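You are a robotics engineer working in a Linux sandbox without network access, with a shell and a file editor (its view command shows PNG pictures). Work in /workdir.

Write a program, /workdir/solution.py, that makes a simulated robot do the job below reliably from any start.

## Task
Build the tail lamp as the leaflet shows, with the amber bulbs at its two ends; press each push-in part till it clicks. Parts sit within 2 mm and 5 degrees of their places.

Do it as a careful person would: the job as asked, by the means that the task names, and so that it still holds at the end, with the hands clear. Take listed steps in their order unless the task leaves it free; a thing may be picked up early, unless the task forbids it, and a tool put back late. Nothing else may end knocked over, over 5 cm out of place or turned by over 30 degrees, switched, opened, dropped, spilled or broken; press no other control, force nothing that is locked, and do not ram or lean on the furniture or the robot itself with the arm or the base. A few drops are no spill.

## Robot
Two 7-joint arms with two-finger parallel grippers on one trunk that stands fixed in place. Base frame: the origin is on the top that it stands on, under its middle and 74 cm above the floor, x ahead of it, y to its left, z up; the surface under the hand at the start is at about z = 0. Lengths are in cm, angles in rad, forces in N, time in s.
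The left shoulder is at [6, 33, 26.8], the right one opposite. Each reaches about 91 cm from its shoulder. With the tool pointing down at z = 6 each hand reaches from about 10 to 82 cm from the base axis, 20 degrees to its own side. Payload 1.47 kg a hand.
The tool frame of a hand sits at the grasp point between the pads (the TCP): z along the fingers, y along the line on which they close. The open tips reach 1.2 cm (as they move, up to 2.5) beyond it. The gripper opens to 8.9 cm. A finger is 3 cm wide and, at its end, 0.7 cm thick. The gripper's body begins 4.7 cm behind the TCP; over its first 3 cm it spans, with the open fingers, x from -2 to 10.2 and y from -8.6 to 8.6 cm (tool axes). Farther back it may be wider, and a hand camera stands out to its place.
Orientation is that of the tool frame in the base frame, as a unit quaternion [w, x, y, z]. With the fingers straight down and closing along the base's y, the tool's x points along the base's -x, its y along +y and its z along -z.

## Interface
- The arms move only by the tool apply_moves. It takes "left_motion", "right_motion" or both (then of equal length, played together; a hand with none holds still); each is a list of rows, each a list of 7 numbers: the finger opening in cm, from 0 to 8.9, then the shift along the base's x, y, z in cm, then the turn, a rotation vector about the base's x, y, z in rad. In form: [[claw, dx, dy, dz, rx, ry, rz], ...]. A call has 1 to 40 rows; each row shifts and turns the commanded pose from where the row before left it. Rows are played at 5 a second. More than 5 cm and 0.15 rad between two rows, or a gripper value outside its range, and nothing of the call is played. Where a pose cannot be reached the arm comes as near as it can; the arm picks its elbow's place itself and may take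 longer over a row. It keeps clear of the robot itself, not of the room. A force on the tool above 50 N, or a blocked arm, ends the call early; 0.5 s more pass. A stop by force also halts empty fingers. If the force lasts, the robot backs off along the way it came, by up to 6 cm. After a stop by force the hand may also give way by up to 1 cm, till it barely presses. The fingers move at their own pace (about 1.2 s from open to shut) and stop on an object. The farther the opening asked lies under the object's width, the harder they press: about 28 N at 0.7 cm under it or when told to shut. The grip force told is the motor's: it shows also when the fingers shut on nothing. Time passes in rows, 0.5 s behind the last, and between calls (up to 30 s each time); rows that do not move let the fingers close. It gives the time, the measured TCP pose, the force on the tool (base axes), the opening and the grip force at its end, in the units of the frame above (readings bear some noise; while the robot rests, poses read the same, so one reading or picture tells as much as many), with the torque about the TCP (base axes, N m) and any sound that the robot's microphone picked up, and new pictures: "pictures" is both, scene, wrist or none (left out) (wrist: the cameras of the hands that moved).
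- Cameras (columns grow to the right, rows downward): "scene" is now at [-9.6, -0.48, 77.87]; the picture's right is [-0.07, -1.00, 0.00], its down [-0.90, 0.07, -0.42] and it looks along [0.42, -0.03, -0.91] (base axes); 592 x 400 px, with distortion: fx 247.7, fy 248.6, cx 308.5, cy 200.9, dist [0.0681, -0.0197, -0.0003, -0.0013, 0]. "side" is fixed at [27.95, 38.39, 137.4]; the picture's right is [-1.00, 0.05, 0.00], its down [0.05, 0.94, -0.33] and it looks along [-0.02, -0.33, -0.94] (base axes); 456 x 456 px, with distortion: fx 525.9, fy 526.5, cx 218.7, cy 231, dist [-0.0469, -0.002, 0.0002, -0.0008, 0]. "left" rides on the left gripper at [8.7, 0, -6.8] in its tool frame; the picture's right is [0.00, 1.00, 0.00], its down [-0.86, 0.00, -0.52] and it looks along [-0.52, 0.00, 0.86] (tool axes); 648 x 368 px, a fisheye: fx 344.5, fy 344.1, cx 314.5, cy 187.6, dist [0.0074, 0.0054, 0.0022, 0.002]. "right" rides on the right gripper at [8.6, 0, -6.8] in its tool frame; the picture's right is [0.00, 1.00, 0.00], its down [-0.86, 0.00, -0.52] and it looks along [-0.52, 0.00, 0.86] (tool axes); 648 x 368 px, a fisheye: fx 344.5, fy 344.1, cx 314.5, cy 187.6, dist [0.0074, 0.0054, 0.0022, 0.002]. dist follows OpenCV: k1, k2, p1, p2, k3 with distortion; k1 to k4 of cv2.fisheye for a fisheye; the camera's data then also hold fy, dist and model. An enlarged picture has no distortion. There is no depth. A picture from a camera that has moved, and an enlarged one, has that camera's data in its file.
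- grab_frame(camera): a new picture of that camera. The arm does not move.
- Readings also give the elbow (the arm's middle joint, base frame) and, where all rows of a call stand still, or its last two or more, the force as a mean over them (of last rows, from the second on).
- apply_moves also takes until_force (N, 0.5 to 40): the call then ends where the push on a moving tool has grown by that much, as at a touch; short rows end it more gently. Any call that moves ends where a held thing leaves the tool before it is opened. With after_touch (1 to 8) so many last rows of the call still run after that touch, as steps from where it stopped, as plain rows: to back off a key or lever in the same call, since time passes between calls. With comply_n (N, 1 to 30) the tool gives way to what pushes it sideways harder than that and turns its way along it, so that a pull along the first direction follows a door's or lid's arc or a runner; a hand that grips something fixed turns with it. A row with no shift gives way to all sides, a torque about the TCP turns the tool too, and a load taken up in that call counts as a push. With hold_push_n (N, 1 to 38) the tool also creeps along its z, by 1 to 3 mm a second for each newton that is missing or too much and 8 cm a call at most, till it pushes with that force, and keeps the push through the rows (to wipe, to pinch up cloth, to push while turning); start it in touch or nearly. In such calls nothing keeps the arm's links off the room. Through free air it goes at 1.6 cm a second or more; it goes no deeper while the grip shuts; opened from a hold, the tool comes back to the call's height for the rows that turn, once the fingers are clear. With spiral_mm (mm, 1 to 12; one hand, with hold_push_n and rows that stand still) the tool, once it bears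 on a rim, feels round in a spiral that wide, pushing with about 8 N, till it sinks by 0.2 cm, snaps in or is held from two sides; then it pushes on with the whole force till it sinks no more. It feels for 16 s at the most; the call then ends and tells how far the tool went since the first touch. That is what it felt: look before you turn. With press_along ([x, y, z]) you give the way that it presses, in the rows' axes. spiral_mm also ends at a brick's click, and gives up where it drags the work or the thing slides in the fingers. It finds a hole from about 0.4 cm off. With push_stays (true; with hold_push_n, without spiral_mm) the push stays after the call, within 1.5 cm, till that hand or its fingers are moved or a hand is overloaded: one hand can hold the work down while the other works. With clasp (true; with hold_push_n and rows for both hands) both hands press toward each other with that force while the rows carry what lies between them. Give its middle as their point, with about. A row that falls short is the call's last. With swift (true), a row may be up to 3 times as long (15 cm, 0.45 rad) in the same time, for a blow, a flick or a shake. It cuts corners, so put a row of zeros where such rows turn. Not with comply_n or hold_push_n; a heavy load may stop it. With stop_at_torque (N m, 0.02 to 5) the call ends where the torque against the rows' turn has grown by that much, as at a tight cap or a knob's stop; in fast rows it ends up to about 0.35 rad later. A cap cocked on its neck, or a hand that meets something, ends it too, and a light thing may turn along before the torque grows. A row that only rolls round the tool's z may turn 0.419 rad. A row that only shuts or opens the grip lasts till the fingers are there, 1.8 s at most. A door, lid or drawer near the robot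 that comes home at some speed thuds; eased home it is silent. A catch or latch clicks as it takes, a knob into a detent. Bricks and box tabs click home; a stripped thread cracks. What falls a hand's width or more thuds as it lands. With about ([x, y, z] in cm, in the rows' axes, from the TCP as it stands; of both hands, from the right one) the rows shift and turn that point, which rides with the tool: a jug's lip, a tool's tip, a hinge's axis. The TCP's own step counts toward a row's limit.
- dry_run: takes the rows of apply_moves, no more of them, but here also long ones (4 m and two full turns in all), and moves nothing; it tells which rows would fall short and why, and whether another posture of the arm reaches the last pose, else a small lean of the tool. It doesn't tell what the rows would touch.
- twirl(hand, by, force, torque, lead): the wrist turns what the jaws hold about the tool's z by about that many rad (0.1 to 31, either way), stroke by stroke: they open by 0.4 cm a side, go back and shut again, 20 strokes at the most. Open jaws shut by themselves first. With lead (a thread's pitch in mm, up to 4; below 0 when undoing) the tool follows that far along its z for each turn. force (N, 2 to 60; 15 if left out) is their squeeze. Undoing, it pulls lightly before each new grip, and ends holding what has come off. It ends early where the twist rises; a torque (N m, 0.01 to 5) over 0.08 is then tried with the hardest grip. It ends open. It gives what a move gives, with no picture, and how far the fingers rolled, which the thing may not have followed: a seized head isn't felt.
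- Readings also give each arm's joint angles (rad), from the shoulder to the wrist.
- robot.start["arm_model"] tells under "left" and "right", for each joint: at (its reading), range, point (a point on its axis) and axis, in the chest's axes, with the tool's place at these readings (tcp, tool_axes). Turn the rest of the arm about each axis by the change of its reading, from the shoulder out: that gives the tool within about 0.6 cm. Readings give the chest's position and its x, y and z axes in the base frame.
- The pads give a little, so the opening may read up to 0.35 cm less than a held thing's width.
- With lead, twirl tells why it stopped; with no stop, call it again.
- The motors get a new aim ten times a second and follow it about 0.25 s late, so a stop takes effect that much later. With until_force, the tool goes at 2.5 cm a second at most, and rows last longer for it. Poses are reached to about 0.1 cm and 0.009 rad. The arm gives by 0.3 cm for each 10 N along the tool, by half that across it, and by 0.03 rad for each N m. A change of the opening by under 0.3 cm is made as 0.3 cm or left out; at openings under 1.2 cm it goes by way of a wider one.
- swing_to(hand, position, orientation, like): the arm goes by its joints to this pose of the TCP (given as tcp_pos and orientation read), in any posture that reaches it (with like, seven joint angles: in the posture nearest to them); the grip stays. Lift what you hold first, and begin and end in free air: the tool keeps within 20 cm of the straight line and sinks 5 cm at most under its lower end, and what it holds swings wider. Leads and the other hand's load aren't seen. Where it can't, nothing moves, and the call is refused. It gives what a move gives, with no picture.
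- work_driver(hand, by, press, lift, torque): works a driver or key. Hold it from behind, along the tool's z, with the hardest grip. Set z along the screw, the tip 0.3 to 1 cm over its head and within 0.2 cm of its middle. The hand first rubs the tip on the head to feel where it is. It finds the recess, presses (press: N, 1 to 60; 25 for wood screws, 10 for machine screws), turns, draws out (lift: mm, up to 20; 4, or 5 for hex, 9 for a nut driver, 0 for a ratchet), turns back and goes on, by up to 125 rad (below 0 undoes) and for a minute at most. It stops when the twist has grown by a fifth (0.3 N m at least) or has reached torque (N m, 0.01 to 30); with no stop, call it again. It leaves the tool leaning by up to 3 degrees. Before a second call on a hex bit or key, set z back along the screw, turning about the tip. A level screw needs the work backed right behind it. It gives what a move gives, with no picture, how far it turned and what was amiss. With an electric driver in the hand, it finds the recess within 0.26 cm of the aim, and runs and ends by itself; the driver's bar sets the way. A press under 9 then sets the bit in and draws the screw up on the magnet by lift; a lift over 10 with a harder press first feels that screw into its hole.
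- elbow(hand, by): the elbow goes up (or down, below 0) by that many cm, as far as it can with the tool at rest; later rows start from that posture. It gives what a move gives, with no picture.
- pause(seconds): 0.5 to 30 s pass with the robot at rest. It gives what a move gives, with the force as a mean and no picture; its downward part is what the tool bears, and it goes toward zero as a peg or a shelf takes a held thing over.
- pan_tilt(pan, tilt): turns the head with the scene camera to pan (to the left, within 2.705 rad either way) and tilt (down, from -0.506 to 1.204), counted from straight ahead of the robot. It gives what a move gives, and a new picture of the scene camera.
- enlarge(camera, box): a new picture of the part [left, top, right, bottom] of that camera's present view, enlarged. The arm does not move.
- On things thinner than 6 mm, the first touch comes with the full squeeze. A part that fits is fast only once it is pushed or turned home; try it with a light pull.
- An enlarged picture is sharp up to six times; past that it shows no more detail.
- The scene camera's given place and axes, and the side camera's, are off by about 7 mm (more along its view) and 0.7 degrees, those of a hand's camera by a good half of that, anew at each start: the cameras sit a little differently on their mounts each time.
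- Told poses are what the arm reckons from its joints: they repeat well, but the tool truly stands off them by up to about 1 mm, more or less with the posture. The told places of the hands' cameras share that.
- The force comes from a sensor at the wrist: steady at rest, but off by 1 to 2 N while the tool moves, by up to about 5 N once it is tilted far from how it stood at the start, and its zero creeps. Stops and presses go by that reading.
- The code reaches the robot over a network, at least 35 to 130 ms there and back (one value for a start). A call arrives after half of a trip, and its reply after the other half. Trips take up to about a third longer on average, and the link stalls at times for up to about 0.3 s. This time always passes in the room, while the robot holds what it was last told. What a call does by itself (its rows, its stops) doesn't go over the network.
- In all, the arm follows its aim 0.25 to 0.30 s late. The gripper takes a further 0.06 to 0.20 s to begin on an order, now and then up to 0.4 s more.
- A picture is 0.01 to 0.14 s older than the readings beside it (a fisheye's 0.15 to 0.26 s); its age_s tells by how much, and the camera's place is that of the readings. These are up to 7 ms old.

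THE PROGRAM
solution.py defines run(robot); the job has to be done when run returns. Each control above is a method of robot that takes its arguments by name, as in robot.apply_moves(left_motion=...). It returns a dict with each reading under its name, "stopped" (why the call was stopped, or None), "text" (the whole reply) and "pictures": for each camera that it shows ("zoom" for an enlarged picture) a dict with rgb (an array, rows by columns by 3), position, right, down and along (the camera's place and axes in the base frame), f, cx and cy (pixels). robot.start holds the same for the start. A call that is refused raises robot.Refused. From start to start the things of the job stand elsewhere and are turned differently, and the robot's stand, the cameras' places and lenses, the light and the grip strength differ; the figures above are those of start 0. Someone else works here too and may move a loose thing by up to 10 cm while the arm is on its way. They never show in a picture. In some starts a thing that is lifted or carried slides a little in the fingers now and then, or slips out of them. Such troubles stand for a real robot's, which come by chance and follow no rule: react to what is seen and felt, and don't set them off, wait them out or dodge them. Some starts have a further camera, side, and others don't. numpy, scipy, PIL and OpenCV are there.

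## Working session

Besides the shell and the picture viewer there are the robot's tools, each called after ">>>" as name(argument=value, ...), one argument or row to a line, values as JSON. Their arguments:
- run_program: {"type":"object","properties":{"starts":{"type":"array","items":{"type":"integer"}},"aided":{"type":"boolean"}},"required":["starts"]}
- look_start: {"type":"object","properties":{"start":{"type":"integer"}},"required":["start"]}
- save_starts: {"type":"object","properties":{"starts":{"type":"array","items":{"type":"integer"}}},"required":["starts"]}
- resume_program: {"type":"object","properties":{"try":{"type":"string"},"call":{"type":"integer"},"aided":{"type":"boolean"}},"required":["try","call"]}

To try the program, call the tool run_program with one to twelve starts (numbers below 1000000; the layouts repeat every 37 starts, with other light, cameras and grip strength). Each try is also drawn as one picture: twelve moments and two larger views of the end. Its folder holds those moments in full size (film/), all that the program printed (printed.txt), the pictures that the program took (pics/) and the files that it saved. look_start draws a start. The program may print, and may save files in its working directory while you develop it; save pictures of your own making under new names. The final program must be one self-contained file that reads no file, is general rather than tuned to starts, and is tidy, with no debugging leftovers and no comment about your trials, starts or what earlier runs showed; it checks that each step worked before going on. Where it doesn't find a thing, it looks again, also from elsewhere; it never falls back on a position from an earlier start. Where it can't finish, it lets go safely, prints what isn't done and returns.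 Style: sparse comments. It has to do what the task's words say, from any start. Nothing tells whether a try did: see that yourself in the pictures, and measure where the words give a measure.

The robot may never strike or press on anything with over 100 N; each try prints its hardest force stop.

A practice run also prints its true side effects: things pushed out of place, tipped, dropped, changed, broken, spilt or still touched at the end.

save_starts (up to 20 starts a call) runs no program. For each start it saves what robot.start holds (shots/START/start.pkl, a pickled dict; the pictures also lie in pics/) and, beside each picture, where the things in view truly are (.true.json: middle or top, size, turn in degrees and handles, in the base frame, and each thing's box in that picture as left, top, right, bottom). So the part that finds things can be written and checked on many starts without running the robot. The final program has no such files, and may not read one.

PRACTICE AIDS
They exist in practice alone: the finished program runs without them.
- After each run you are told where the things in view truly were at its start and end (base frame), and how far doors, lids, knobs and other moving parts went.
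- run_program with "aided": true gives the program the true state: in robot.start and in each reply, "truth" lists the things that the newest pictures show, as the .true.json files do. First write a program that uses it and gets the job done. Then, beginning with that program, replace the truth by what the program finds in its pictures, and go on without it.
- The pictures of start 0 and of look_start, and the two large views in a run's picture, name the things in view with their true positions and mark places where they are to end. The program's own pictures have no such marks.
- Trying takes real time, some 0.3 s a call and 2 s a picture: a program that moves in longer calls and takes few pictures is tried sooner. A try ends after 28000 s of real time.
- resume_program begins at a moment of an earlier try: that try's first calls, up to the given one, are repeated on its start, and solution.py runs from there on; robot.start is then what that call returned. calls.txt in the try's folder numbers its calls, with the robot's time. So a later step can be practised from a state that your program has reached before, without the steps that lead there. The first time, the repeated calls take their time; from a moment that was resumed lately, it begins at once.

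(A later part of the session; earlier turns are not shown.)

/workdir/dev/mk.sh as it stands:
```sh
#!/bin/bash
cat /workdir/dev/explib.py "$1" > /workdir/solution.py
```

```bash
cd /workdir && wc -l src/*.py && cat mk.sh && cat src/a_geom.py src/b_kin.py
```

```text
  168 src/a_geom.py
   92 src/b_kin.py
   55 src/c_cues.py
  155 src/c_view.py
  170 src/d_find.py
  154 src/d_lamp.py
  112 src/d_parts.py
  205 src/e_arm.py
  241 src/f_plan.py
  175 src/g_cell.py
  256 src/h_job.py
 1783 total
#!/bin/sh
# mk.sh [final]: builds solution.py from src (with the trace unless final)
cd /workdir
if [ "$1" = final ]; then cat src/a_geom.py src/b_kin.py src/c_cues.py src/c_view.py src/d_lamp.py src/d_parts.py src/d_find.py src/e_arm.py src/f_plan.py src/g_cell.py src/h_job.py > solution.py
else (echo "import os; os.environ['OMP_NUM_THREADS'] = os.environ['OPENBLAS_NUM_THREADS'] = '1'"; cat src/a_geom.py src/b_kin.py src/c_cues.py src/c_view.py src/d_lamp.py src/d_parts.py src/d_find.py src/e_arm.py src/f_plan.py src/g_cell.py src/h_job.py dev/trace.py $2) > solution.py; fi
python -c "import solution" && wc -l solution.py
"""Builds the tail lamp: finds every part by fitting its shape to the pictures, then fits them in the leaflet's order."""
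import copy
import re

import cv2
import numpy as np
from scipy.spatial import ConvexHull
from scipy.spatial.transform import Rotation

X, Y, Z = np.eye(3)
TAU = 2 * np.pi


# ---------------------------------------------------------------- geometry (cm, rad; poses are 4 x 4)

def turn(vector):
    return cv2.Rodrigues(np.asarray(vector, float))[0]


def rotvec(R):
    return Rotation.from_matrix(R).as_rotvec()


def pose(position=(0, 0, 0), R=None):
    T = np.eye(4)
    T[:3, 3] = position
    if R is not None:
        T[:3, :3] = R
    return T


def inv(T):
    return pose(-T[:3, :3].T @ T[:3, 3], T[:3, :3].T)


def move(T, points):
    return np.asarray(points, float) @ T[:3, :3].T + T[:3, 3]


def shifted(T, by):
    return pose(T[:3, 3] + by, T[:3, :3])


def nudged(T, step):
    return T @ pose(step[:3], turn(step[3:]))


def difference(A, B):
    D = inv(A) @ B
    return np.r_[D[:3, 3], rotvec(D[:3, :3])]


def norm(v):
    return np.linalg.norm(v, axis=-1)


def unit(v):
    return v / np.maximum(norm(v), 1e-9)[..., None]


def wrap(angle, period=TAU):
    return (angle + period / 2) % period - period / 2


def heading(T):
    return np.arctan2(T[1, 0], T[0, 0])


def tilt(T):
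    return np.arccos(np.clip(T[2, 2], -1, 1))


def flat_on_table(T):
    return pose(T[:3, 3] * (1, 1, 0), turn(Z * heading(T)))


def ring(r, z, x=0.0, y=0.0, n=48):
    a = np.arange(n) * TAU / n
    return np.c_[x + r * np.cos(a), y + r * np.sin(a), np.full(n, z)]


def lathe(*profile, x=0.0, y=0.0, n=48):
    return np.vstack([ring(r, z, x, y, n) for r, z in profile])


def oblong(hx, hy, z, x=0.0, y=0.0, r=0.0):
    a = np.linspace(0, TAU / 4, 6 if r else 1)
    corners = [np.c_[sx * (hx - r) + r * np.cos(a + k * TAU / 4), sy * (hy - r) + r * np.sin(a + k * TAU / 4)]
               for k, (sx, sy) in enumerate(((1, 1), (-1, 1), (-1, -1), (1, -1)))]
    flat = np.vstack(corners) + (x, y)
    return np.c_[flat, np.full(len(flat), z)]


def block(hx, hy, z0, z1, x=0.0, y=0.0, r=0.0):
    return np.vstack([oblong(hx, hy, z0, x, y, r), oblong(hx, hy, z1, x, y, r)])


def wire(corners, radius):
    cube = block(radius, radius, -radius, radius)
    return [np.vstack([cube + a, cube + b]) for a, b in zip(corners, corners[1:])]


def along(corners, step):
    """Evenly spaced points on a closed polyline, with the line's direction at each."""
    line = np.vstack([corners, corners[:1]])
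    legs = np.diff(line, axis=0)
    ends = np.r_[0, np.cumsum(norm(legs))]
    n = max(2, int(ends[-1] / step))
    at = (np.arange(n) + 0.5) * ends[-1] / n
    k = np.searchsorted(ends, at) - 1
    ways = unit(legs[k])
    return line[k] + ways * (at - ends[k])[:, None], ways


class Solid:
    """A convex piece of a shape."""

    def __init__(self, corners, drawn=True):
        hull = ConvexHull(corners)
        self.corners, self.drawn = corners[hull.vertices], drawn
        self.planes = np.unique(hull.equations.round(5), axis=0)
        self.middle = self.corners.mean(0)
        self.radius = norm(self.corners - self.middle).max()

    def silhouette(self, eye):
        ahead = unit(self.middle - eye)
        side = unit(np.cross(ahead, (0.13, 0.27, 0.95) if abs(ahead[2]) < 0.8 else X))
        seen = (self.corners - eye) @ np.c_[side, np.cross(ahead, side), ahead]
        flat = (1000 * seen[:, :2] / np.maximum(seen[:, 2:], 0.1)).astype(np.float32)
        return self.corners[cv2.convexHull(flat, returnPoints=False)[:, 0]]

    def hides(self, eye, points, margin=-0.015):
        rays = points - eye
        out = norm(np.cross(unit(rays), self.middle - eye)) < self.radius + abs(margin)
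        if out.any():
            room = margin - self.planes[:, :3] @ eye - self.planes[:, 3]
            rate = rays[out] @ self.planes[:, :3].T
            t = room / np.where(np.abs(rate) < 1e-9, 1e-9, rate)
            first = np.where(rate < -1e-9, t, 0).max(1)
            out[out] = first < np.minimum(np.where(rate > -1e-9, t, 1).min(1), 1)
        return out

    def depth(self, points):
        return -(points @ self.planes[:, :3].T + self.planes[:, 3]).max(1)


class Shape:
    """Convex solids, whose silhouettes show as edges, and further closed curves that do.

    Hidden solids only cover what lies behind them; the first `clear` solids cover nothing."""

    def __init__(self, solids, curves=(), hidden=(), clear=0):
        self.solids = [Solid(s) for s in solids] + [Solid(s, False) for s in hidden]
        self.opaque = self.solids[clear:]
        self.curves = list(curves)
        self.corners = np.vstack([s.corners for s in self.solids])
        self.middle = (self.corners.min(0) + self.corners.max(0)) / 2
        self.radius = norm(self.corners - self.middle).max()

    def edges(self, eye, step, outline=False):
        """Points on the edges seen from eye, and their directions; with outline, only those against the background."""
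        lines = [along(s.silhouette(eye), step) for s in self.solids if s.drawn]
        lines += [] if outline else [along(c, step) for c in self.curves]
        points, ways = (np.vstack(x) for x in zip(*lines))
        seen = np.ones(len(points), bool)
        for s in self.opaque:
            seen &= ~s.hides(eye, 2 * points - eye if outline and s.drawn else points)
        return points[seen], ways[seen]


# ---------------------------------------------------------------- the arms and the room

SHOULDER = {"left": np.array([6, 33, 26.8]), "right": np.array([6, -33, 26.8])}
SIGNS = {"left": np.array([-1, 1, -1, 1, -1, 1, -1.0]), "right": np.ones(7)}
UPPER, FORE, WRIST, HAND = np.array([[5.25, 0, 29.3], [-7.75, 0, 34.25], [-7.6, 0, 9.7], [0, 0, 14.98]])
LOWEST = np.array([-3.05, -1.5, -3.05, 0.0, -2.4, -0.7, -3.05])
HIGHEST = np.array([3.05, 2.05, 3.05, 3.02, 2.4, 3.1, 3.05])
FLANGE = np.diag([-1.0, -1, 1])
DOWN = np.diag([-1.0, 1, -1])
CAMERA = pose((8.66, 0, -6.78), turn(Y * -0.544) @ turn(Z * TAU / 4))
OPEN = 8.9
# Balls that cover an arm: link, place on it, radius toward the room, radius toward the robot.
BALLS = np.array([
    (0, 0, 0, 10, 10.5, 5), (0, 0, 0, 20, 10, 5), (0, 5.25, 0, 29.3, 12, 8),
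    (1, -7.75, 0, 8, 11, 7), (1, -7.75, 0, 17, 7.5, 5), (1, -7.75, 0, 26, 8, 5),
    (2, 0, 0, 0, 9, 6), (2, -7.6, 0, 0, 7, 5), (2, -7.6, 0, 7, 4.5, 4.2),
    (3, 0, 0, -13, 4.5, 4.2), (3, 0, 2.2, -8.5, 3.8, 3.6), (3, 0, -2.2, -8.5, 3.8, 3.6),
    (3, 0, 6, -4.5, 2.6, 2.2), (3, 0, -6, -4.5, 2.6, 2.2), (3, 9.3, 0, -7.8, 2.6, 2.4), (3, 6, 0, -13, 2.5, 2.5)])
LINK = BALLS[:, 0].astype(int)


def spin(axis, angles):
    c, s = np.cos(angles), np.sin(angles)
    R = np.zeros(np.shape(angles) + (3, 3))
    i, j = (axis + 1) % 3, (axis + 2) % 3
    R[..., axis, axis], R[..., i, i], R[..., j, j], R[..., j, i], R[..., i, j] = 1, c, c, s, -s
    return R


def links(side, q):
    """Origins and axes of the upper arm, forearm, wrist and tool for each row of joint angles."""
    q = np.atleast_2d(q) * SIGNS[side]
    upper = spin(2, q[:, 0]) @ spin(1, q[:, 1]) @ spin(2, q[:, 2])
    fore = upper @ spin(1, q[:, 3])
    wrist = fore @ spin(2, q[:, 4]) @ spin(1, q[:, 5])
    tool = wrist @ spin(2, q[:, 6]) @ FLANGE
    steps = np.stack([0 * upper[:, 0] + SHOULDER[side], upper @ UPPER, fore @ FORE, wrist @ WRIST + tool @ HAND], 1)
    return steps.cumsum(1), np.stack([upper, fore, wrist, tool], 1)


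def balls(side, q):
    origins, axes = links(side, q)
    return origins[:, LINK] + np.einsum("nbij,bj->nbi", axes[:, LINK], BALLS[:, 1:4])


def postures(side, T, n=120):
    """All joint angles that put the tool at T, one family for each angle of the last joint."""
    q7 = np.linspace(-2.95, 2.95, n)
    wrist = T[:3, :3] @ FLANGE @ spin(2, -q7)
    reach = T[:3, 3] - T[:3, :3] @ HAND - wrist @ WRIST - SHOULDER[side]
    bend = ((reach ** 2).sum(1) - UPPER @ UPPER - FORE @ FORE) / (2 * norm(UPPER) * norm(FORE))
    q4 = np.arccos(np.clip(bend, -1, 1)) + np.arctan2(UPPER[0], UPPER[2]) - np.arctan2(FORE[0], FORE[2])
    in_fore, in_wrist = spin(1, -q4) @ UPPER + FORE, np.einsum("nji,nj->ni", wrist, reach)
    sine = -in_wrist[:, 1] / np.minimum(in_fore[:, 0], -1e-6)
    valid = (np.abs(bend) < 1) & (np.abs(sine) < 1)
    found = []
    for q5 in (np.arcsin(np.clip(sine, -1, 1)), wrap(np.pi - np.arcsin(np.clip(sine, -1, 1)))):
        q6 = wrap(np.arctan2(in_fore[:, 0] * np.cos(q5), in_fore[:, 2]) - np.arctan2(in_wrist[:, 0], in_wrist[:, 2]))
        R = wrist @ spin(1, -q6) @ spin(2, -q5) @ spin(1, -q4)
        for s in (1, -1):
            shoulder = (np.arctan2(s * R[:, 1, 2], s * R[:, 0, 2]), s * np.arccos(np.clip(R[:, 2, 2], -1, 1)),
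                        np.arctan2(s * R[:, 2, 1], -s * R[:, 2, 0]))
            found.append(np.stack([*shoulder, q4, q5, q6, q7], 1)[valid])
    q = np.vstack(found) * SIGNS[side]
    return q[((q > LOWEST + 0.06) & (q < HIGHEST - 0.06)).all(1)]


class Room:
    """What the arms must keep off: the table, two walls, the leaflet and the robot's own columns."""

    def __init__(self):
        self.right, self.back, self.left = -52.0, 66.0, 54.0
        self.leaflet, self.half = pose((49, 5, 0)), 35.0

    def gap(self, points, radius):
        x, y, z = np.moveaxis(points, -1, 0)
        behind, aside, _ = np.moveaxis(move(inv(self.leaflet), points), -1, 0)
        outside = np.stack([z * 0.515 - behind * 0.857, np.abs(aside) - self.half, z - 26])
        leaflet = np.where(outside.max(0) > 0, norm(np.moveaxis(np.maximum(outside, 0), 0, -1)), outside.max(0))
        shelf = np.maximum(self.left + 2 - y, z - 16)
        return np.min([y - self.right, self.back - x, leaflet, shelf, z], axis=0) - radius

    @staticmethod
    def gap_to_robot(points, radius, side=None):
        x, y, z = np.moveaxis(points, -1, 0)
        gaps = [np.hypot(x + np.maximum(z - 30, 0) * 0.18, y) - np.where(z < 3, 6.5, np.where(z > 62, 9, 3.5))]
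        for name, (sx, sy, sz) in SHOULDER.items():
            wide = np.where(z < 2.5, 6.6, 5.2 if name == side else np.where(z < 18, 5.2, 10))
            gaps.append(np.hypot(np.hypot(x - sx, y - sy), np.maximum(z - sz, 0)) - wide)
        return np.min(gaps, axis=0) - radius
```

```bash
cd /workdir && cat src/e_arm.py src/f_plan.py
```

```text
# ---------------------------------------------------------------- moving

class Trouble(Exception):
    """A step did not go as planned; it may be tried again."""


class NoWay(Trouble):
    """The arm cannot get to a posture from where it is."""


REST = np.zeros(6)


def steps(a, b, step, most):
    whole = np.r_[b[:3, 3] - a[:3, 3], rotvec(b[:3, :3] @ a[:3, :3].T)]
    n = int(np.clip(np.ceil(max(norm(whole[:3]) / step, norm(whole[3:]) / 0.1)), 1, most))
    return [whole / n] * n


class Arm:
    def __init__(self, cell, side):
        self.cell, self.side = cell, side
        self.claw = OPEN
        self.mount = np.eye(4)
        self.offset, self.told = np.zeros(3), np.eye(4)
        self.white = np.zeros(3)
        self.part, self.span = None, 0.0
        self.bent = np.zeros(3)
        self.goal, self.shunned = None, []

    def read(self, name):
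        return np.array(self.cell.state[f"{self.side}_{name}"], float)

    @property
    def joints(self):
        return self.read("joint angles")

    @property
    def width(self):
        return float(self.read("gripper_width"))

    @property
    def tool(self):
        w, x, y, z = self.read("orientation")
        return pose(self.read("tcp_pos") + self.offset, Rotation.from_quat([x, y, z, w]).as_matrix())

    @property
    def aim(self):
        """The pose from which the next rows count."""
        told = shifted(self.told, self.offset)
        error = difference(told, self.tool)
        return told if norm(error[:3]) < 0.16 and norm(error[3:]) < 0.03 else self.tool

    @property
    def other(self):
        return next(arm for arm in self.cell.arms.values() if arm is not self)

    @property
    def tips(self):
        """The outermost points of the fingers and of what they hold."""
        tips = oblong(1.6, self.claw / 2 + 1.2, 2.5)
        if self.part:
            corners = self.part.kind.shape.corners
            tips = np.vstack([tips, move(self.part.pose, block(*corners.max(0)[:2], 0, corners[:, 2].max()))])
        return tips

    def above(self, T, more=0.0):
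        """The pose straight over T at which the hand may travel."""
        return shifted(T, Z * max(self.cell.floor + 0.6 + more - move(T, self.tips)[:, 2].min(), 0))

    def clearance(self, q, floor=0.0):
        """Least gap of each posture to the room, to the robot, and to what stands lower than floor."""
        room, places = self.cell.room, balls(self.side, q)
        gaps = np.minimum(room.gap(places, BALLS[:, 4]), places[..., 2] - BALLS[:, 5] - floor)
        far = LINK >= 2
        gaps[:, far] = np.minimum(gaps[:, far], room.gap_to_robot(places[:, far], BALLS[far, 5], self.side))
        gaps[:, far] = np.minimum(gaps[:, far], norm(places[:, far] - SHOULDER[self.side]) - BALLS[far, 5] - 9)
        gaps[:, ~far] = np.minimum(gaps[:, ~far], np.hypot(places[:, ~far, 0] + 4, places[:, ~far, 1]) - 14)
        others = balls(self.other.side, self.other.joints)[0]
        apart = norm(places[:, :, None] - others) - BALLS[:, 5, None] - BALLS[:, 5] - 3
        origins, axes = links(self.side, q)
        tips = origins[:, 3, None] + np.einsum("nij,kj->nki", axes[:, 3], self.tips)
        tip_gaps = np.min([room.gap(tips, 1.0), room.gap_to_robot(tips, 0.5, self.side), tips[..., 2] - floor], axis=(0, 2)) if floor else 9
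        return np.minimum(np.minimum(gaps.min(1), apart.min((1, 2))), tip_gaps)

    def strain(self, q):
        """How awkward each posture is: near a joint's end, elbow low, wrist twisted, or near something."""
        ends = np.maximum(0.3 - np.minimum(q - LOWEST, HIGHEST - q), 0).sum(1)
        elbow = links(self.side, q)[0][:, 1, 2]
        twisted = np.maximum(np.abs(q[:, [0, 2, 4]]) - 1.0, 0).sum(1)
        gap = self.clearance(q)
        return 8 * ends + 0.15 * np.maximum(45 - elbow, 0) + twisted + 0.5 * np.maximum(3 - gap, 0) + 99 * (gap < 0)

    def posture(self, *poses):
        """The best posture at the first pose from which the arm can slide on through the others, and its cost."""
        q = postures(self.side, poses[0])
        if not len(q):
            return None, np.inf
        cost, before = self.strain(q), q
        for T in poses[1:]:
            after = postures(self.side, T)
            if not len(after):
                return None, np.inf
            steps = norm((before[:, None] - after) * (0.5, 1, 0.5, 1, 1, 1, 1))
            nearest = steps.argmin(1)
            cost = np.maximum(cost, self.strain(after)[nearest]) + 8 * np.maximum(steps.min(1) - 0.35, 0)
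            before = after[nearest]
        best = (cost + 0.35 * norm((q - self.joints) * (1, 1, 1, 1, 1, 1, 0.3))).argmin()
        return (q[best], cost[best]) if cost[best] < 50 else (None, np.inf)

    def passable(self, a, b, floor):
        t = np.linspace(0, 1, int(8 + 7 * np.abs(b - a).max()))[:, None]
        q = a + (b - a) * t
        gaps, tcp = self.clearance(q, floor), links(self.side, q)[0][:, 3]
        straight = tcp[0] + (tcp[-1] - tcp[0]) * t
        return (gaps.min() > min(0.3, gaps[0] - 0.2, gaps[-1] - 0.2) and norm(tcp - straight).max() < 16
                and tcp[:, 2].min() > min(tcp[0, 2], tcp[-1, 2]) - 3.5)

    def route(self, goal, floor):
        start = self.joints
        if self.passable(start, goal, floor):
            return [goal]
        for spread in np.linspace(0.15, 0.7, 8):
            for legs in (2, 3, 4):
                stops = start + (goal - start) * np.arange(1, legs)[:, None] / legs
                tries = np.clip(stops + self.cell.random.normal(0, spread, (40, 1, 7)), LOWEST + 0.1, HIGHEST - 0.1)
                gaps = self.clearance(tries.reshape(-1, 7), floor).reshape(40, -1).min(1)
                for k in np.argsort(-gaps)[:min(6, (gaps > 1).sum())]:
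                    path = [start, *tries[k], goal]
                    if all(self.passable(a, b, floor) for a, b in zip(path, path[1:])):
                        return path[1:]
        raise NoWay("there is no free way for the arm")

    def swing(self, q):
        if q is None:
            raise Trouble("a pose is out of reach")
        stops = self.route(q, self.cell.floor)
        while stops:
            origins, axes = links(self.side, stops[0])
            x, y, z, w = Rotation.from_matrix(axes[0, 3]).as_quat().tolist()
            try:
                self.cell.call("swing_to", hand=self.side, position=(origins[0, 3] - self.offset).tolist(),
                               orientation=[w, x, y, z], like=stops[0].tolist())
            except self.cell.robot.Refused:
                if np.abs(stops[0] - self.joints).max() < 0.25 or len(stops) > 8:
                    raise NoWay("the arm found no way") from None
                stops.insert(0, (stops[0] + self.joints) / 2)
                continue
            if self.cell.state["stopped"]:
                raise Trouble(f"the arm stopped: {self.cell.state['stopped']}")
            self.told = pose(origins[0, 3] - self.offset, axes[0, 3])
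            stops.pop(0)

    def rows(self, rows, **options):
        aim, whole = self.aim, np.sum(rows, axis=0)
        self.told = pose(aim[:3, 3] + whole[:3] - self.offset, turn(whole[3:]) @ aim[:3, :3])
        rows = [[float(self.claw), *map(float, row)] for row in rows]
        return self.cell.call("apply_moves", **{f"{self.side}_motion": rows}, **options)

    def hover(self, T, way=Z, slow=0.0):
        """Goes to the height for travel over the way to T."""
        self.goal = T
        self.rise()
        self.swing(self.posture(self.above(shifted(T, way * slow)), T)[0])

    def descend(self, T, slow, way=Z, pace=0.15):
        """Comes down to T, over the last stretch slowly and against that way; tells how far short of T it met something."""
        start = shifted(T, way * slow)
        over = pose((*start[:2, 3], max(self.aim[2, 3], start[2, 3])), T[:3, :3])
        rows = steps(self.aim, over, 0.5, 3) + steps(over, start, 0.5, 15) + [REST] + steps(start, T, pace, 20) + [REST]
        short = (self.tool - T)[:3, 3] @ way if self.rows(rows, until_force=3.5)["stopped"] else 0.0
        if short > slow + 0.3:
            raise Trouble("the hand met something on its way down")
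        return short

    def push(self, force, **options):
        """Presses downward. The arm stays bent by the push till it rises."""
        stopped = self.rows([REST] * 7, hold_push_n=force, press_along=[0, 0, -1], **options)["stopped"]
        inward = unit((SHOULDER[self.side] - self.tool[:3, 3]) * (1, 1, 0))
        self.bent = np.zeros(3) if stopped else -0.048 * force * Z + 0.024 * max(force - 5, 0) * inward * ("comply_n" in options)

    def grip(self, opening):
        if abs(opening - self.claw) > 0.05:
            self.claw = float(np.clip(opening, 0, OPEN))
            self.rows([REST] * 2)

    def release(self, by=0.6):
        part, self.part = self.part, None
        self.grip(self.span + by)
        return Part(part.kind, self.tool @ part.pose)

    def rise(self):
        height = self.above(self.aim)[2, 3] - self.aim[2, 3]
        if height > 0.3:
            first, self.bent = np.r_[0.25 * Z - self.bent, 0, 0, 0], np.zeros(3)
            self.rows([first] + steps(pose(), pose(0.75 * Z), 0.25, 3) + steps(pose(), pose(Z * max(height - 1, 0)), 1.5, 30) + [REST])

    def park(self):
        place = (33, 31 if self.side == "left" else -28, 30)
        if norm(self.tool[:3, 3] - place) > 2:
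            self.rise()
            choices = [self.posture(pose(place, R[:3, :3] @ DOWN)) for R in about_z(4)]
            self.swing(min(choices, key=lambda c: c[1] + (0 if c[0] is None else 0.3 * abs(c[0][6] - self.joints[6])))[0])


# ---------------------------------------------------------------- heights over the table, and grasps that keep clear of them

STEP, CORNER, CELLS = 0.15, np.array([0.0, -69.0]), (900, 500)
TRAY_TOP = 0.9


def cell_of(points):
    return (np.asarray(points)[..., :2] - CORNER) / STEP


def patch_of(low, high):
    (i0, j0), (i1, j1) = np.clip([cell_of(low), cell_of(high) + 2], 0, CELLS[::-1]).astype(int)
    return np.s_[j0:j1, i0:i1], np.stack(np.meshgrid(np.arange(i0, i1), np.arange(j0, j1)), -1) * STEP + CORNER


def widened(heights, by):
    return cv2.dilate(heights, cv2.getStructuringElement(cv2.MORPH_ELLIPSE, (2 * round(by / STEP) + 1,) * 2))


def carve(relief, views, middle, half):
    """Enters the trays and their wooden holders: what no view sees past."""
    patch, flat = patch_of(middle[:2] - half, middle[:2] + half)
    heights, viewers = 0, 0
    for z, top in ((0.75, TRAY_TOP), (1.5, 1.8), (1.9, 2.1), (2.3, 2.5), (2.7, 2.9)):
        solid, count = np.ones(flat.shape[:2]), 0
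        for view in views:
            pixels = view.project(np.dstack([flat, np.full(flat.shape[:2], z)]))
            image = 1 - view.map(green) if top == TRAY_TOP else np.maximum(view.map(wood), ramp(view.map(light), 4.0, 3.7))
            seen = view.sees(pixels)
            solid, count = np.minimum(solid, np.where(seen, sample(image, pixels), 1)), count + seen
        solid = cv2.morphologyEx(((solid > 0.5) & (count > 1)).astype(np.uint8), cv2.MORPH_OPEN, np.ones((3, 3)))
        heights, viewers = np.maximum(heights, top * solid), count if top == TRAY_TOP else viewers
    relief[patch] = np.where(viewers > 2, heights, np.maximum(relief[patch], heights))


def stamp(heights, things):
    for shape, T in things:
        for solid in shape.solids:
            corners, planes = move(T, solid.corners), solid.planes @ inv(T)
            patch, flat = patch_of(corners.min(0), corners.max(0))
            up = planes[:, 2] > -1e-3
            levels = -(flat @ planes[:, :2].T + planes[:, 3]) / np.where(up, np.maximum(planes[:, 2], 1e-3), planes[:, 2])
            top, bottom = levels[..., up].min(-1), levels[..., ~up].max(-1)
            heights[patch] = np.maximum(heights[patch], np.where(top >= bottom, top, 0))
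    return heights


def finger_points(opening):
    edge = [(0.4, 0), (1.1, 0), (1.45, 0.15), (1.6, 0.5), (1.6, 1.2), (1.6, 2), (1.6, 3)]
    points = [(x, y, back) for x, back in edge for y in (0, 0.7)] + [(0.8, 1.25, back) for back in (0.7, 1.5, 2.4)]
    points += [(1.5, 0.3, 4), (1.5, 2.2, 3.2), (0.5, 2.2, 3.2), (1.5, 3, 4.2), (0.5, 3, 4.2)]
    return np.array([(sx * x, sy * (opening / 2 + y), fingertip(opening) - back) for x, y, back in points for sx in (-1, 1) for sy in (-1, 1)])


PALM = BALLS[LINK == 3]
PALM = (PALM[:, None, 1:4] + PALM[:, None, 5:] * unit(np.mgrid[-1:2, -1:2, -1:2].reshape(3, -1).T)).reshape(-1, 3)


def way_out(tools):
    """The steepest way up along the pads."""
    return unit(Z - tools[..., :3, 1] * tools[..., 2, 1:2])


class Terrain:
    def __init__(self, heights):
        self.heights = heights
        self.near, self.wide, self.far = (widened(heights, by) for by in (0.15, 0.45, 1.2))

    def cost(self, tools, *openings):
        """For each tool pose and the way to it: nothing where the hand is well clear, a little where it is close, infinite where it touches."""
        flat, cost = tools.reshape(-1, 4, 4), np.full(tools.shape[:-2], np.inf)
        left = np.flatnonzero((flat[:, 2, 2] < -0.33) & (np.abs(flat[:, 2, 1]) < 0.65))
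        fingers = np.vstack([finger_points(opening) for opening in openings])
        ends = fingers[fingers[:, 2] > fingers[:, 2].max() - 0.6]
        for points, heights, need, back in ((ends[::3], self.near, 0.14, 0), (fingers, self.near, 0.14, 0), (PALM, self.far, 0.5, 0),
                                            (ends, self.near, 0.14, 1.2), (ends, self.near, 0.14, 2.6)):
            backed = poses(flat[left, :3, :3], flat[left, :3, 3] + back * way_out(flat[left]))
            left = left[self.gap(backed, points, heights) > need]
        cost.flat[left] = 0.5 * ramp(self.gap(flat[left], fingers, self.wide), 0.35, 0) + 1.5 * flat[left, 2, 1] ** 2
        return cost

    @staticmethod
    def gap(tools, points, heights):
        places = points @ tools[:, :3, :3].transpose(0, 2, 1) + tools[:, None, :3, 3]
        return (places[..., 2] - sample(heights, cell_of(places))).min(1)

    def spots(self, room, side, near, need, count):
        """Middles of open stretches of the table that this arm reaches well."""
        flat = patch_of(CORNER, CORNER + 999)[1]
        x, y = np.moveaxis(flat, -1, 0)
        bare = (self.heights < 0.1) & (x > 8) & (x < room.back - 3) & (y > room.right + 3) & (y < room.left - 2)
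        space = cv2.distanceTransform(bare.astype(np.uint8), cv2.DIST_L2, 5) * STEP
        radius = norm(flat - SHOULDER[side][:2])
        liking = np.minimum(space, need + 2) - 0.06 * norm(flat - near[:2]) - 0.4 * np.maximum(np.abs(radius - 40) - 14, 0)
        liking -= 3 * np.maximum(need - space, 0) + 0.3 * np.maximum(x - 48, 0)
        found = []
        for _ in range(count):
            k = np.unravel_index(liking.argmax(), liking.shape)
            found.append(np.r_[flat[k], 0])
            liking[norm(flat - flat[k]) < 7] = -np.inf
        return found


def poses(R, position=(0, 0, 0)):
    T = np.zeros(R.shape[:-2] + (4, 4))
    T[..., :3, :3], T[..., :3, 3], T[..., 3, 3] = R, position, 1
    return T


def about_z(n, start=0.0):
    return poses(spin(2, start + np.arange(n) * TAU / n))


def grasps(part, pitches):
    """For each pair of faces: their turns about the part's axis, their distance, and poses of the tool on them, the firmest first."""
    kind = part.kind
    if kind.round:
        faces = [(about_z(24, np.arctan2(part.pose[2, 1], part.pose[2, 0])), 2 * kind.half[0], 0.0)]
    else:
        faces = [(about_z(2, k * TAU / 4), 2 * kind.half[1 - k], kind.half[k]) for k in (0, 1) if kind.half[1 - k] < 3.8]
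    for turns, width, across in faces:
        depths = (0.3, 0.4, 0.5, 0.6, 0.72, 0.85, 1.0, 1.15, 1.3, 1.5) if kind.round else (1.0, 1.4, 1.8, 2.2, 2.8, 3.4)
        pitch, depth, aside = (a.ravel() for a in np.meshgrid(pitches, depths, np.arange(-1.6, 1.7, 0.2)))
        long, tip = (kind.top - kind.low) / 2, fingertip(width)
        beyond = depth - long * np.abs(np.cos(pitch)) - across * np.abs(np.sin(pitch))
        R = DOWN @ spin(1, pitch)
        origin = Z * (kind.low + long) - np.einsum("nij,nj->ni", R, np.c_[aside, 0 * aside, tip - beyond])
        face = np.array([(x, 0, z) for x in np.unique(np.linspace(-across, across, 15)) for z in np.linspace(kind.low, kind.top, 15)])
        x, _, z = np.moveaxis((face - origin[:, None]) @ R, -1, 0)
        corner = np.stack([np.abs(x) - 1.0, z - tip + 0.5], -1)
        inside = 0.5 - norm(np.maximum(corner, 0)) - np.minimum(corner.max(-1), 0)
        firm = ramp(inside, 0, 0.3).mean(1) * 2 * long * max(across, 1)
        cost = 0.6 / (firm + 0.1) + 0.25 * aside ** 2 + 1.5 * np.minimum(wrap(pitch - kind.pitch) ** 2, 1)
        order = np.argsort(cost)
        order = order[firm[order] > 0.12]
        yield turns, width, poses(R[order], origin[order]), cost[order]


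def resting(kind, spot, slope):
    """Poses in which the part lies on the spot at that slope, its y level."""
    found = []
    for R in [turn(Y * s) for s in {slope, -slope}]:
        corners = (kind.shape.corners - kind.shape.middle) @ R.T
        found.append(pose(spot - Z * corners[:, 2].min()) @ about_z(12) @ pose(-R @ kind.shape.middle, R))
    return np.concatenate(found)


class Planner:
    """Chooses tool poses for one arm that are clear of the terrain and within its reach."""

    def __init__(self, arm, terrain):
        self.arm, self.terrain, self.known = arm, terrain, {}

    def reach(self, T):
        key = (*np.round(T[:3, 3] / 2), *np.round(T[:3, :3].ravel(), 2))
            errors = [difference(T, other) for other in self.arm.shunned]
            shunned = sum(np.exp(-(norm(e[:3]) / 2.5) ** 2 - (norm(e[3:]) / 0.5) ** 2) for e in errors)
            self.known[key] = 0.08 * self.arm.posture(self.arm.above(T, 2.0), T)[1] + 1.5 * shunned

    def best(self, tools, costs):
        """The number of the best tool pose, reach counted, or None."""
        best = (np.inf, None)
        for k in np.argsort(costs):
            if costs[k] >= best[0]:
                break
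            best = min(best, (costs[k] + self.reach(tools[k]), k), key=lambda b: b[0])
        return best[1]

    def place(self, tools, width, extra=0.0):
        return self.best(tools, self.terrain.cost(tools, width, width + 0.6) + extra)

    def carry(self, part, ends, pitches, keyed=False):
        """A grasp that serves where the part lies and at one of the ends: the tool's pose in the part's frame, the width, the end."""
        plans = []
        for turns, width, styles, costs in grasps(part, pitches):
            goals = ends @ turns if keyed else ends
            for first in range(0, len(styles), 60):
                chunk = styles[first:first + 60]
                picks = (part.pose @ turns)[:, None] @ chunk
                taking = self.terrain.cost(picks, width, width + 0.7) + 0.8 * np.arccos(np.clip(-picks[..., 2, 2], -1, 1)) ** 2
                usable = np.flatnonzero(np.isfinite(taking).any(0))
                puts = goals[:, None] @ chunk[usable]
                putting = self.terrain.cost(puts, width, width + 0.6)
                total = taking[:, usable, None].transpose(1, 0, 2) + putting.T[:, None] + costs[first + usable, None, None]
                if keyed:
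                    total[:, np.subtract.outer(*[np.arange(len(turns))] * 2) % (len(turns) // 2) > 0] = np.inf
                plan, finite = (np.inf,), np.argwhere(np.isfinite(total))
                for s, a, b in finite[np.argsort(total[np.isfinite(total)])]:
                    if total[s, a, b] + 0.2 >= plan[0]:
                        break
                    cost = total[s, a, b] + self.reach(picks[a, usable[s]])
                    if cost < plan[0] and cost + self.reach(puts[b, s]) < plan[0]:
                        plan = (cost + self.reach(puts[b, s]), turns[a] @ chunk[usable[s]], width, goals[b] @ inv(turns[a]))
                if len(plan) > 1:
                    plans.append(plan)
                if plans and min(p[0] for p in plans) < costs[min(first + 60, len(costs) - 1)] + 1.2:
                    break
        return min(plans, key=lambda p: p[0], default=None)

    def direct(self, part, seat):
        """A grasp with which the part goes straight to its seat: all the way in if that can be, else far enough to be let go."""
        kind, plans = part.kind, []
        ends = seat if kind.marks else seat @ about_z(24)
        for short, penalty in ((-0.2, 0), (0.25 * kind.depth, 0.6)):
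            plan = self.carry(part, pose(Z * short) @ ends, np.radians(np.arange(-50, 51, 10)), bool(kind.marks))
            if plan:
                plans.append((plan[0] + penalty, *plan[1:]))
        return min(plans, key=lambda p: p[0], default=None)

    def viewpoints(self, target, distance, count, aim=Z, slant=0.0):
        """Postures from which the hand's camera has the target in the direction aim, from as many sides as may be."""
        arm, choices = self.arm, []
        inward = unit((SHOULDER[arm.side] - target) * (1, 1, 0))
        for lean in (0, 0.3, -0.3, 0.55):
            for R in about_z(12):
                camera = turn(np.cross(inward, Z) * lean) @ R[:3, :3] @ DOWN @ turn(Y * -slant) @ CAMERA[:3, :3]
                way = camera @ aim
                if way[2] < -0.35:
                    T = pose(target - distance * way, camera) @ inv(CAMERA)
                    T = shifted(T, way / way[2] * (arm.above(T, 0.4)[2, 3] - T[2, 3]))
                    sight = target - np.outer(np.linspace(2, 14, 25), way)
                    blind = (sample(self.terrain.heights, cell_of(sight)) > sight[:, 2]).any()
                    choices.append([T, way, 0.3 * abs(lean) + 0.4 * blind, None])
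        enough = 1.9 * np.arcsin(np.sin(0.54 + slant) * np.sin(np.pi / max(count, 3)))
        chosen = []
        while choices and len(chosen) < count:
            apart = [min([enough] + [np.arccos(min(c[1] @ d[1], 1)) for d in chosen]) - c[2] for c in choices]
            turned = [0 if chosen else 0.05 * norm(rotvec(c[0][:3, :3] @ arm.tool[:3, :3].T)) for c in choices]
            choice = choices.pop(int(np.argmax(np.subtract(apart, turned))))
            if choice[3] is not None:
                chosen.append(choice)
                continue
            choice[3], cost = arm.posture(choice[0])
            if choice[3] is not None and arm.clearance(choice[3][None], arm.cell.floor)[0] > 0.2:
                choice[2] += 0.03 * cost
                choices.append(choice)
        return sorted((c[3] for c in chosen), key=lambda q: q[6] * -np.sign(arm.joints[6]))
```

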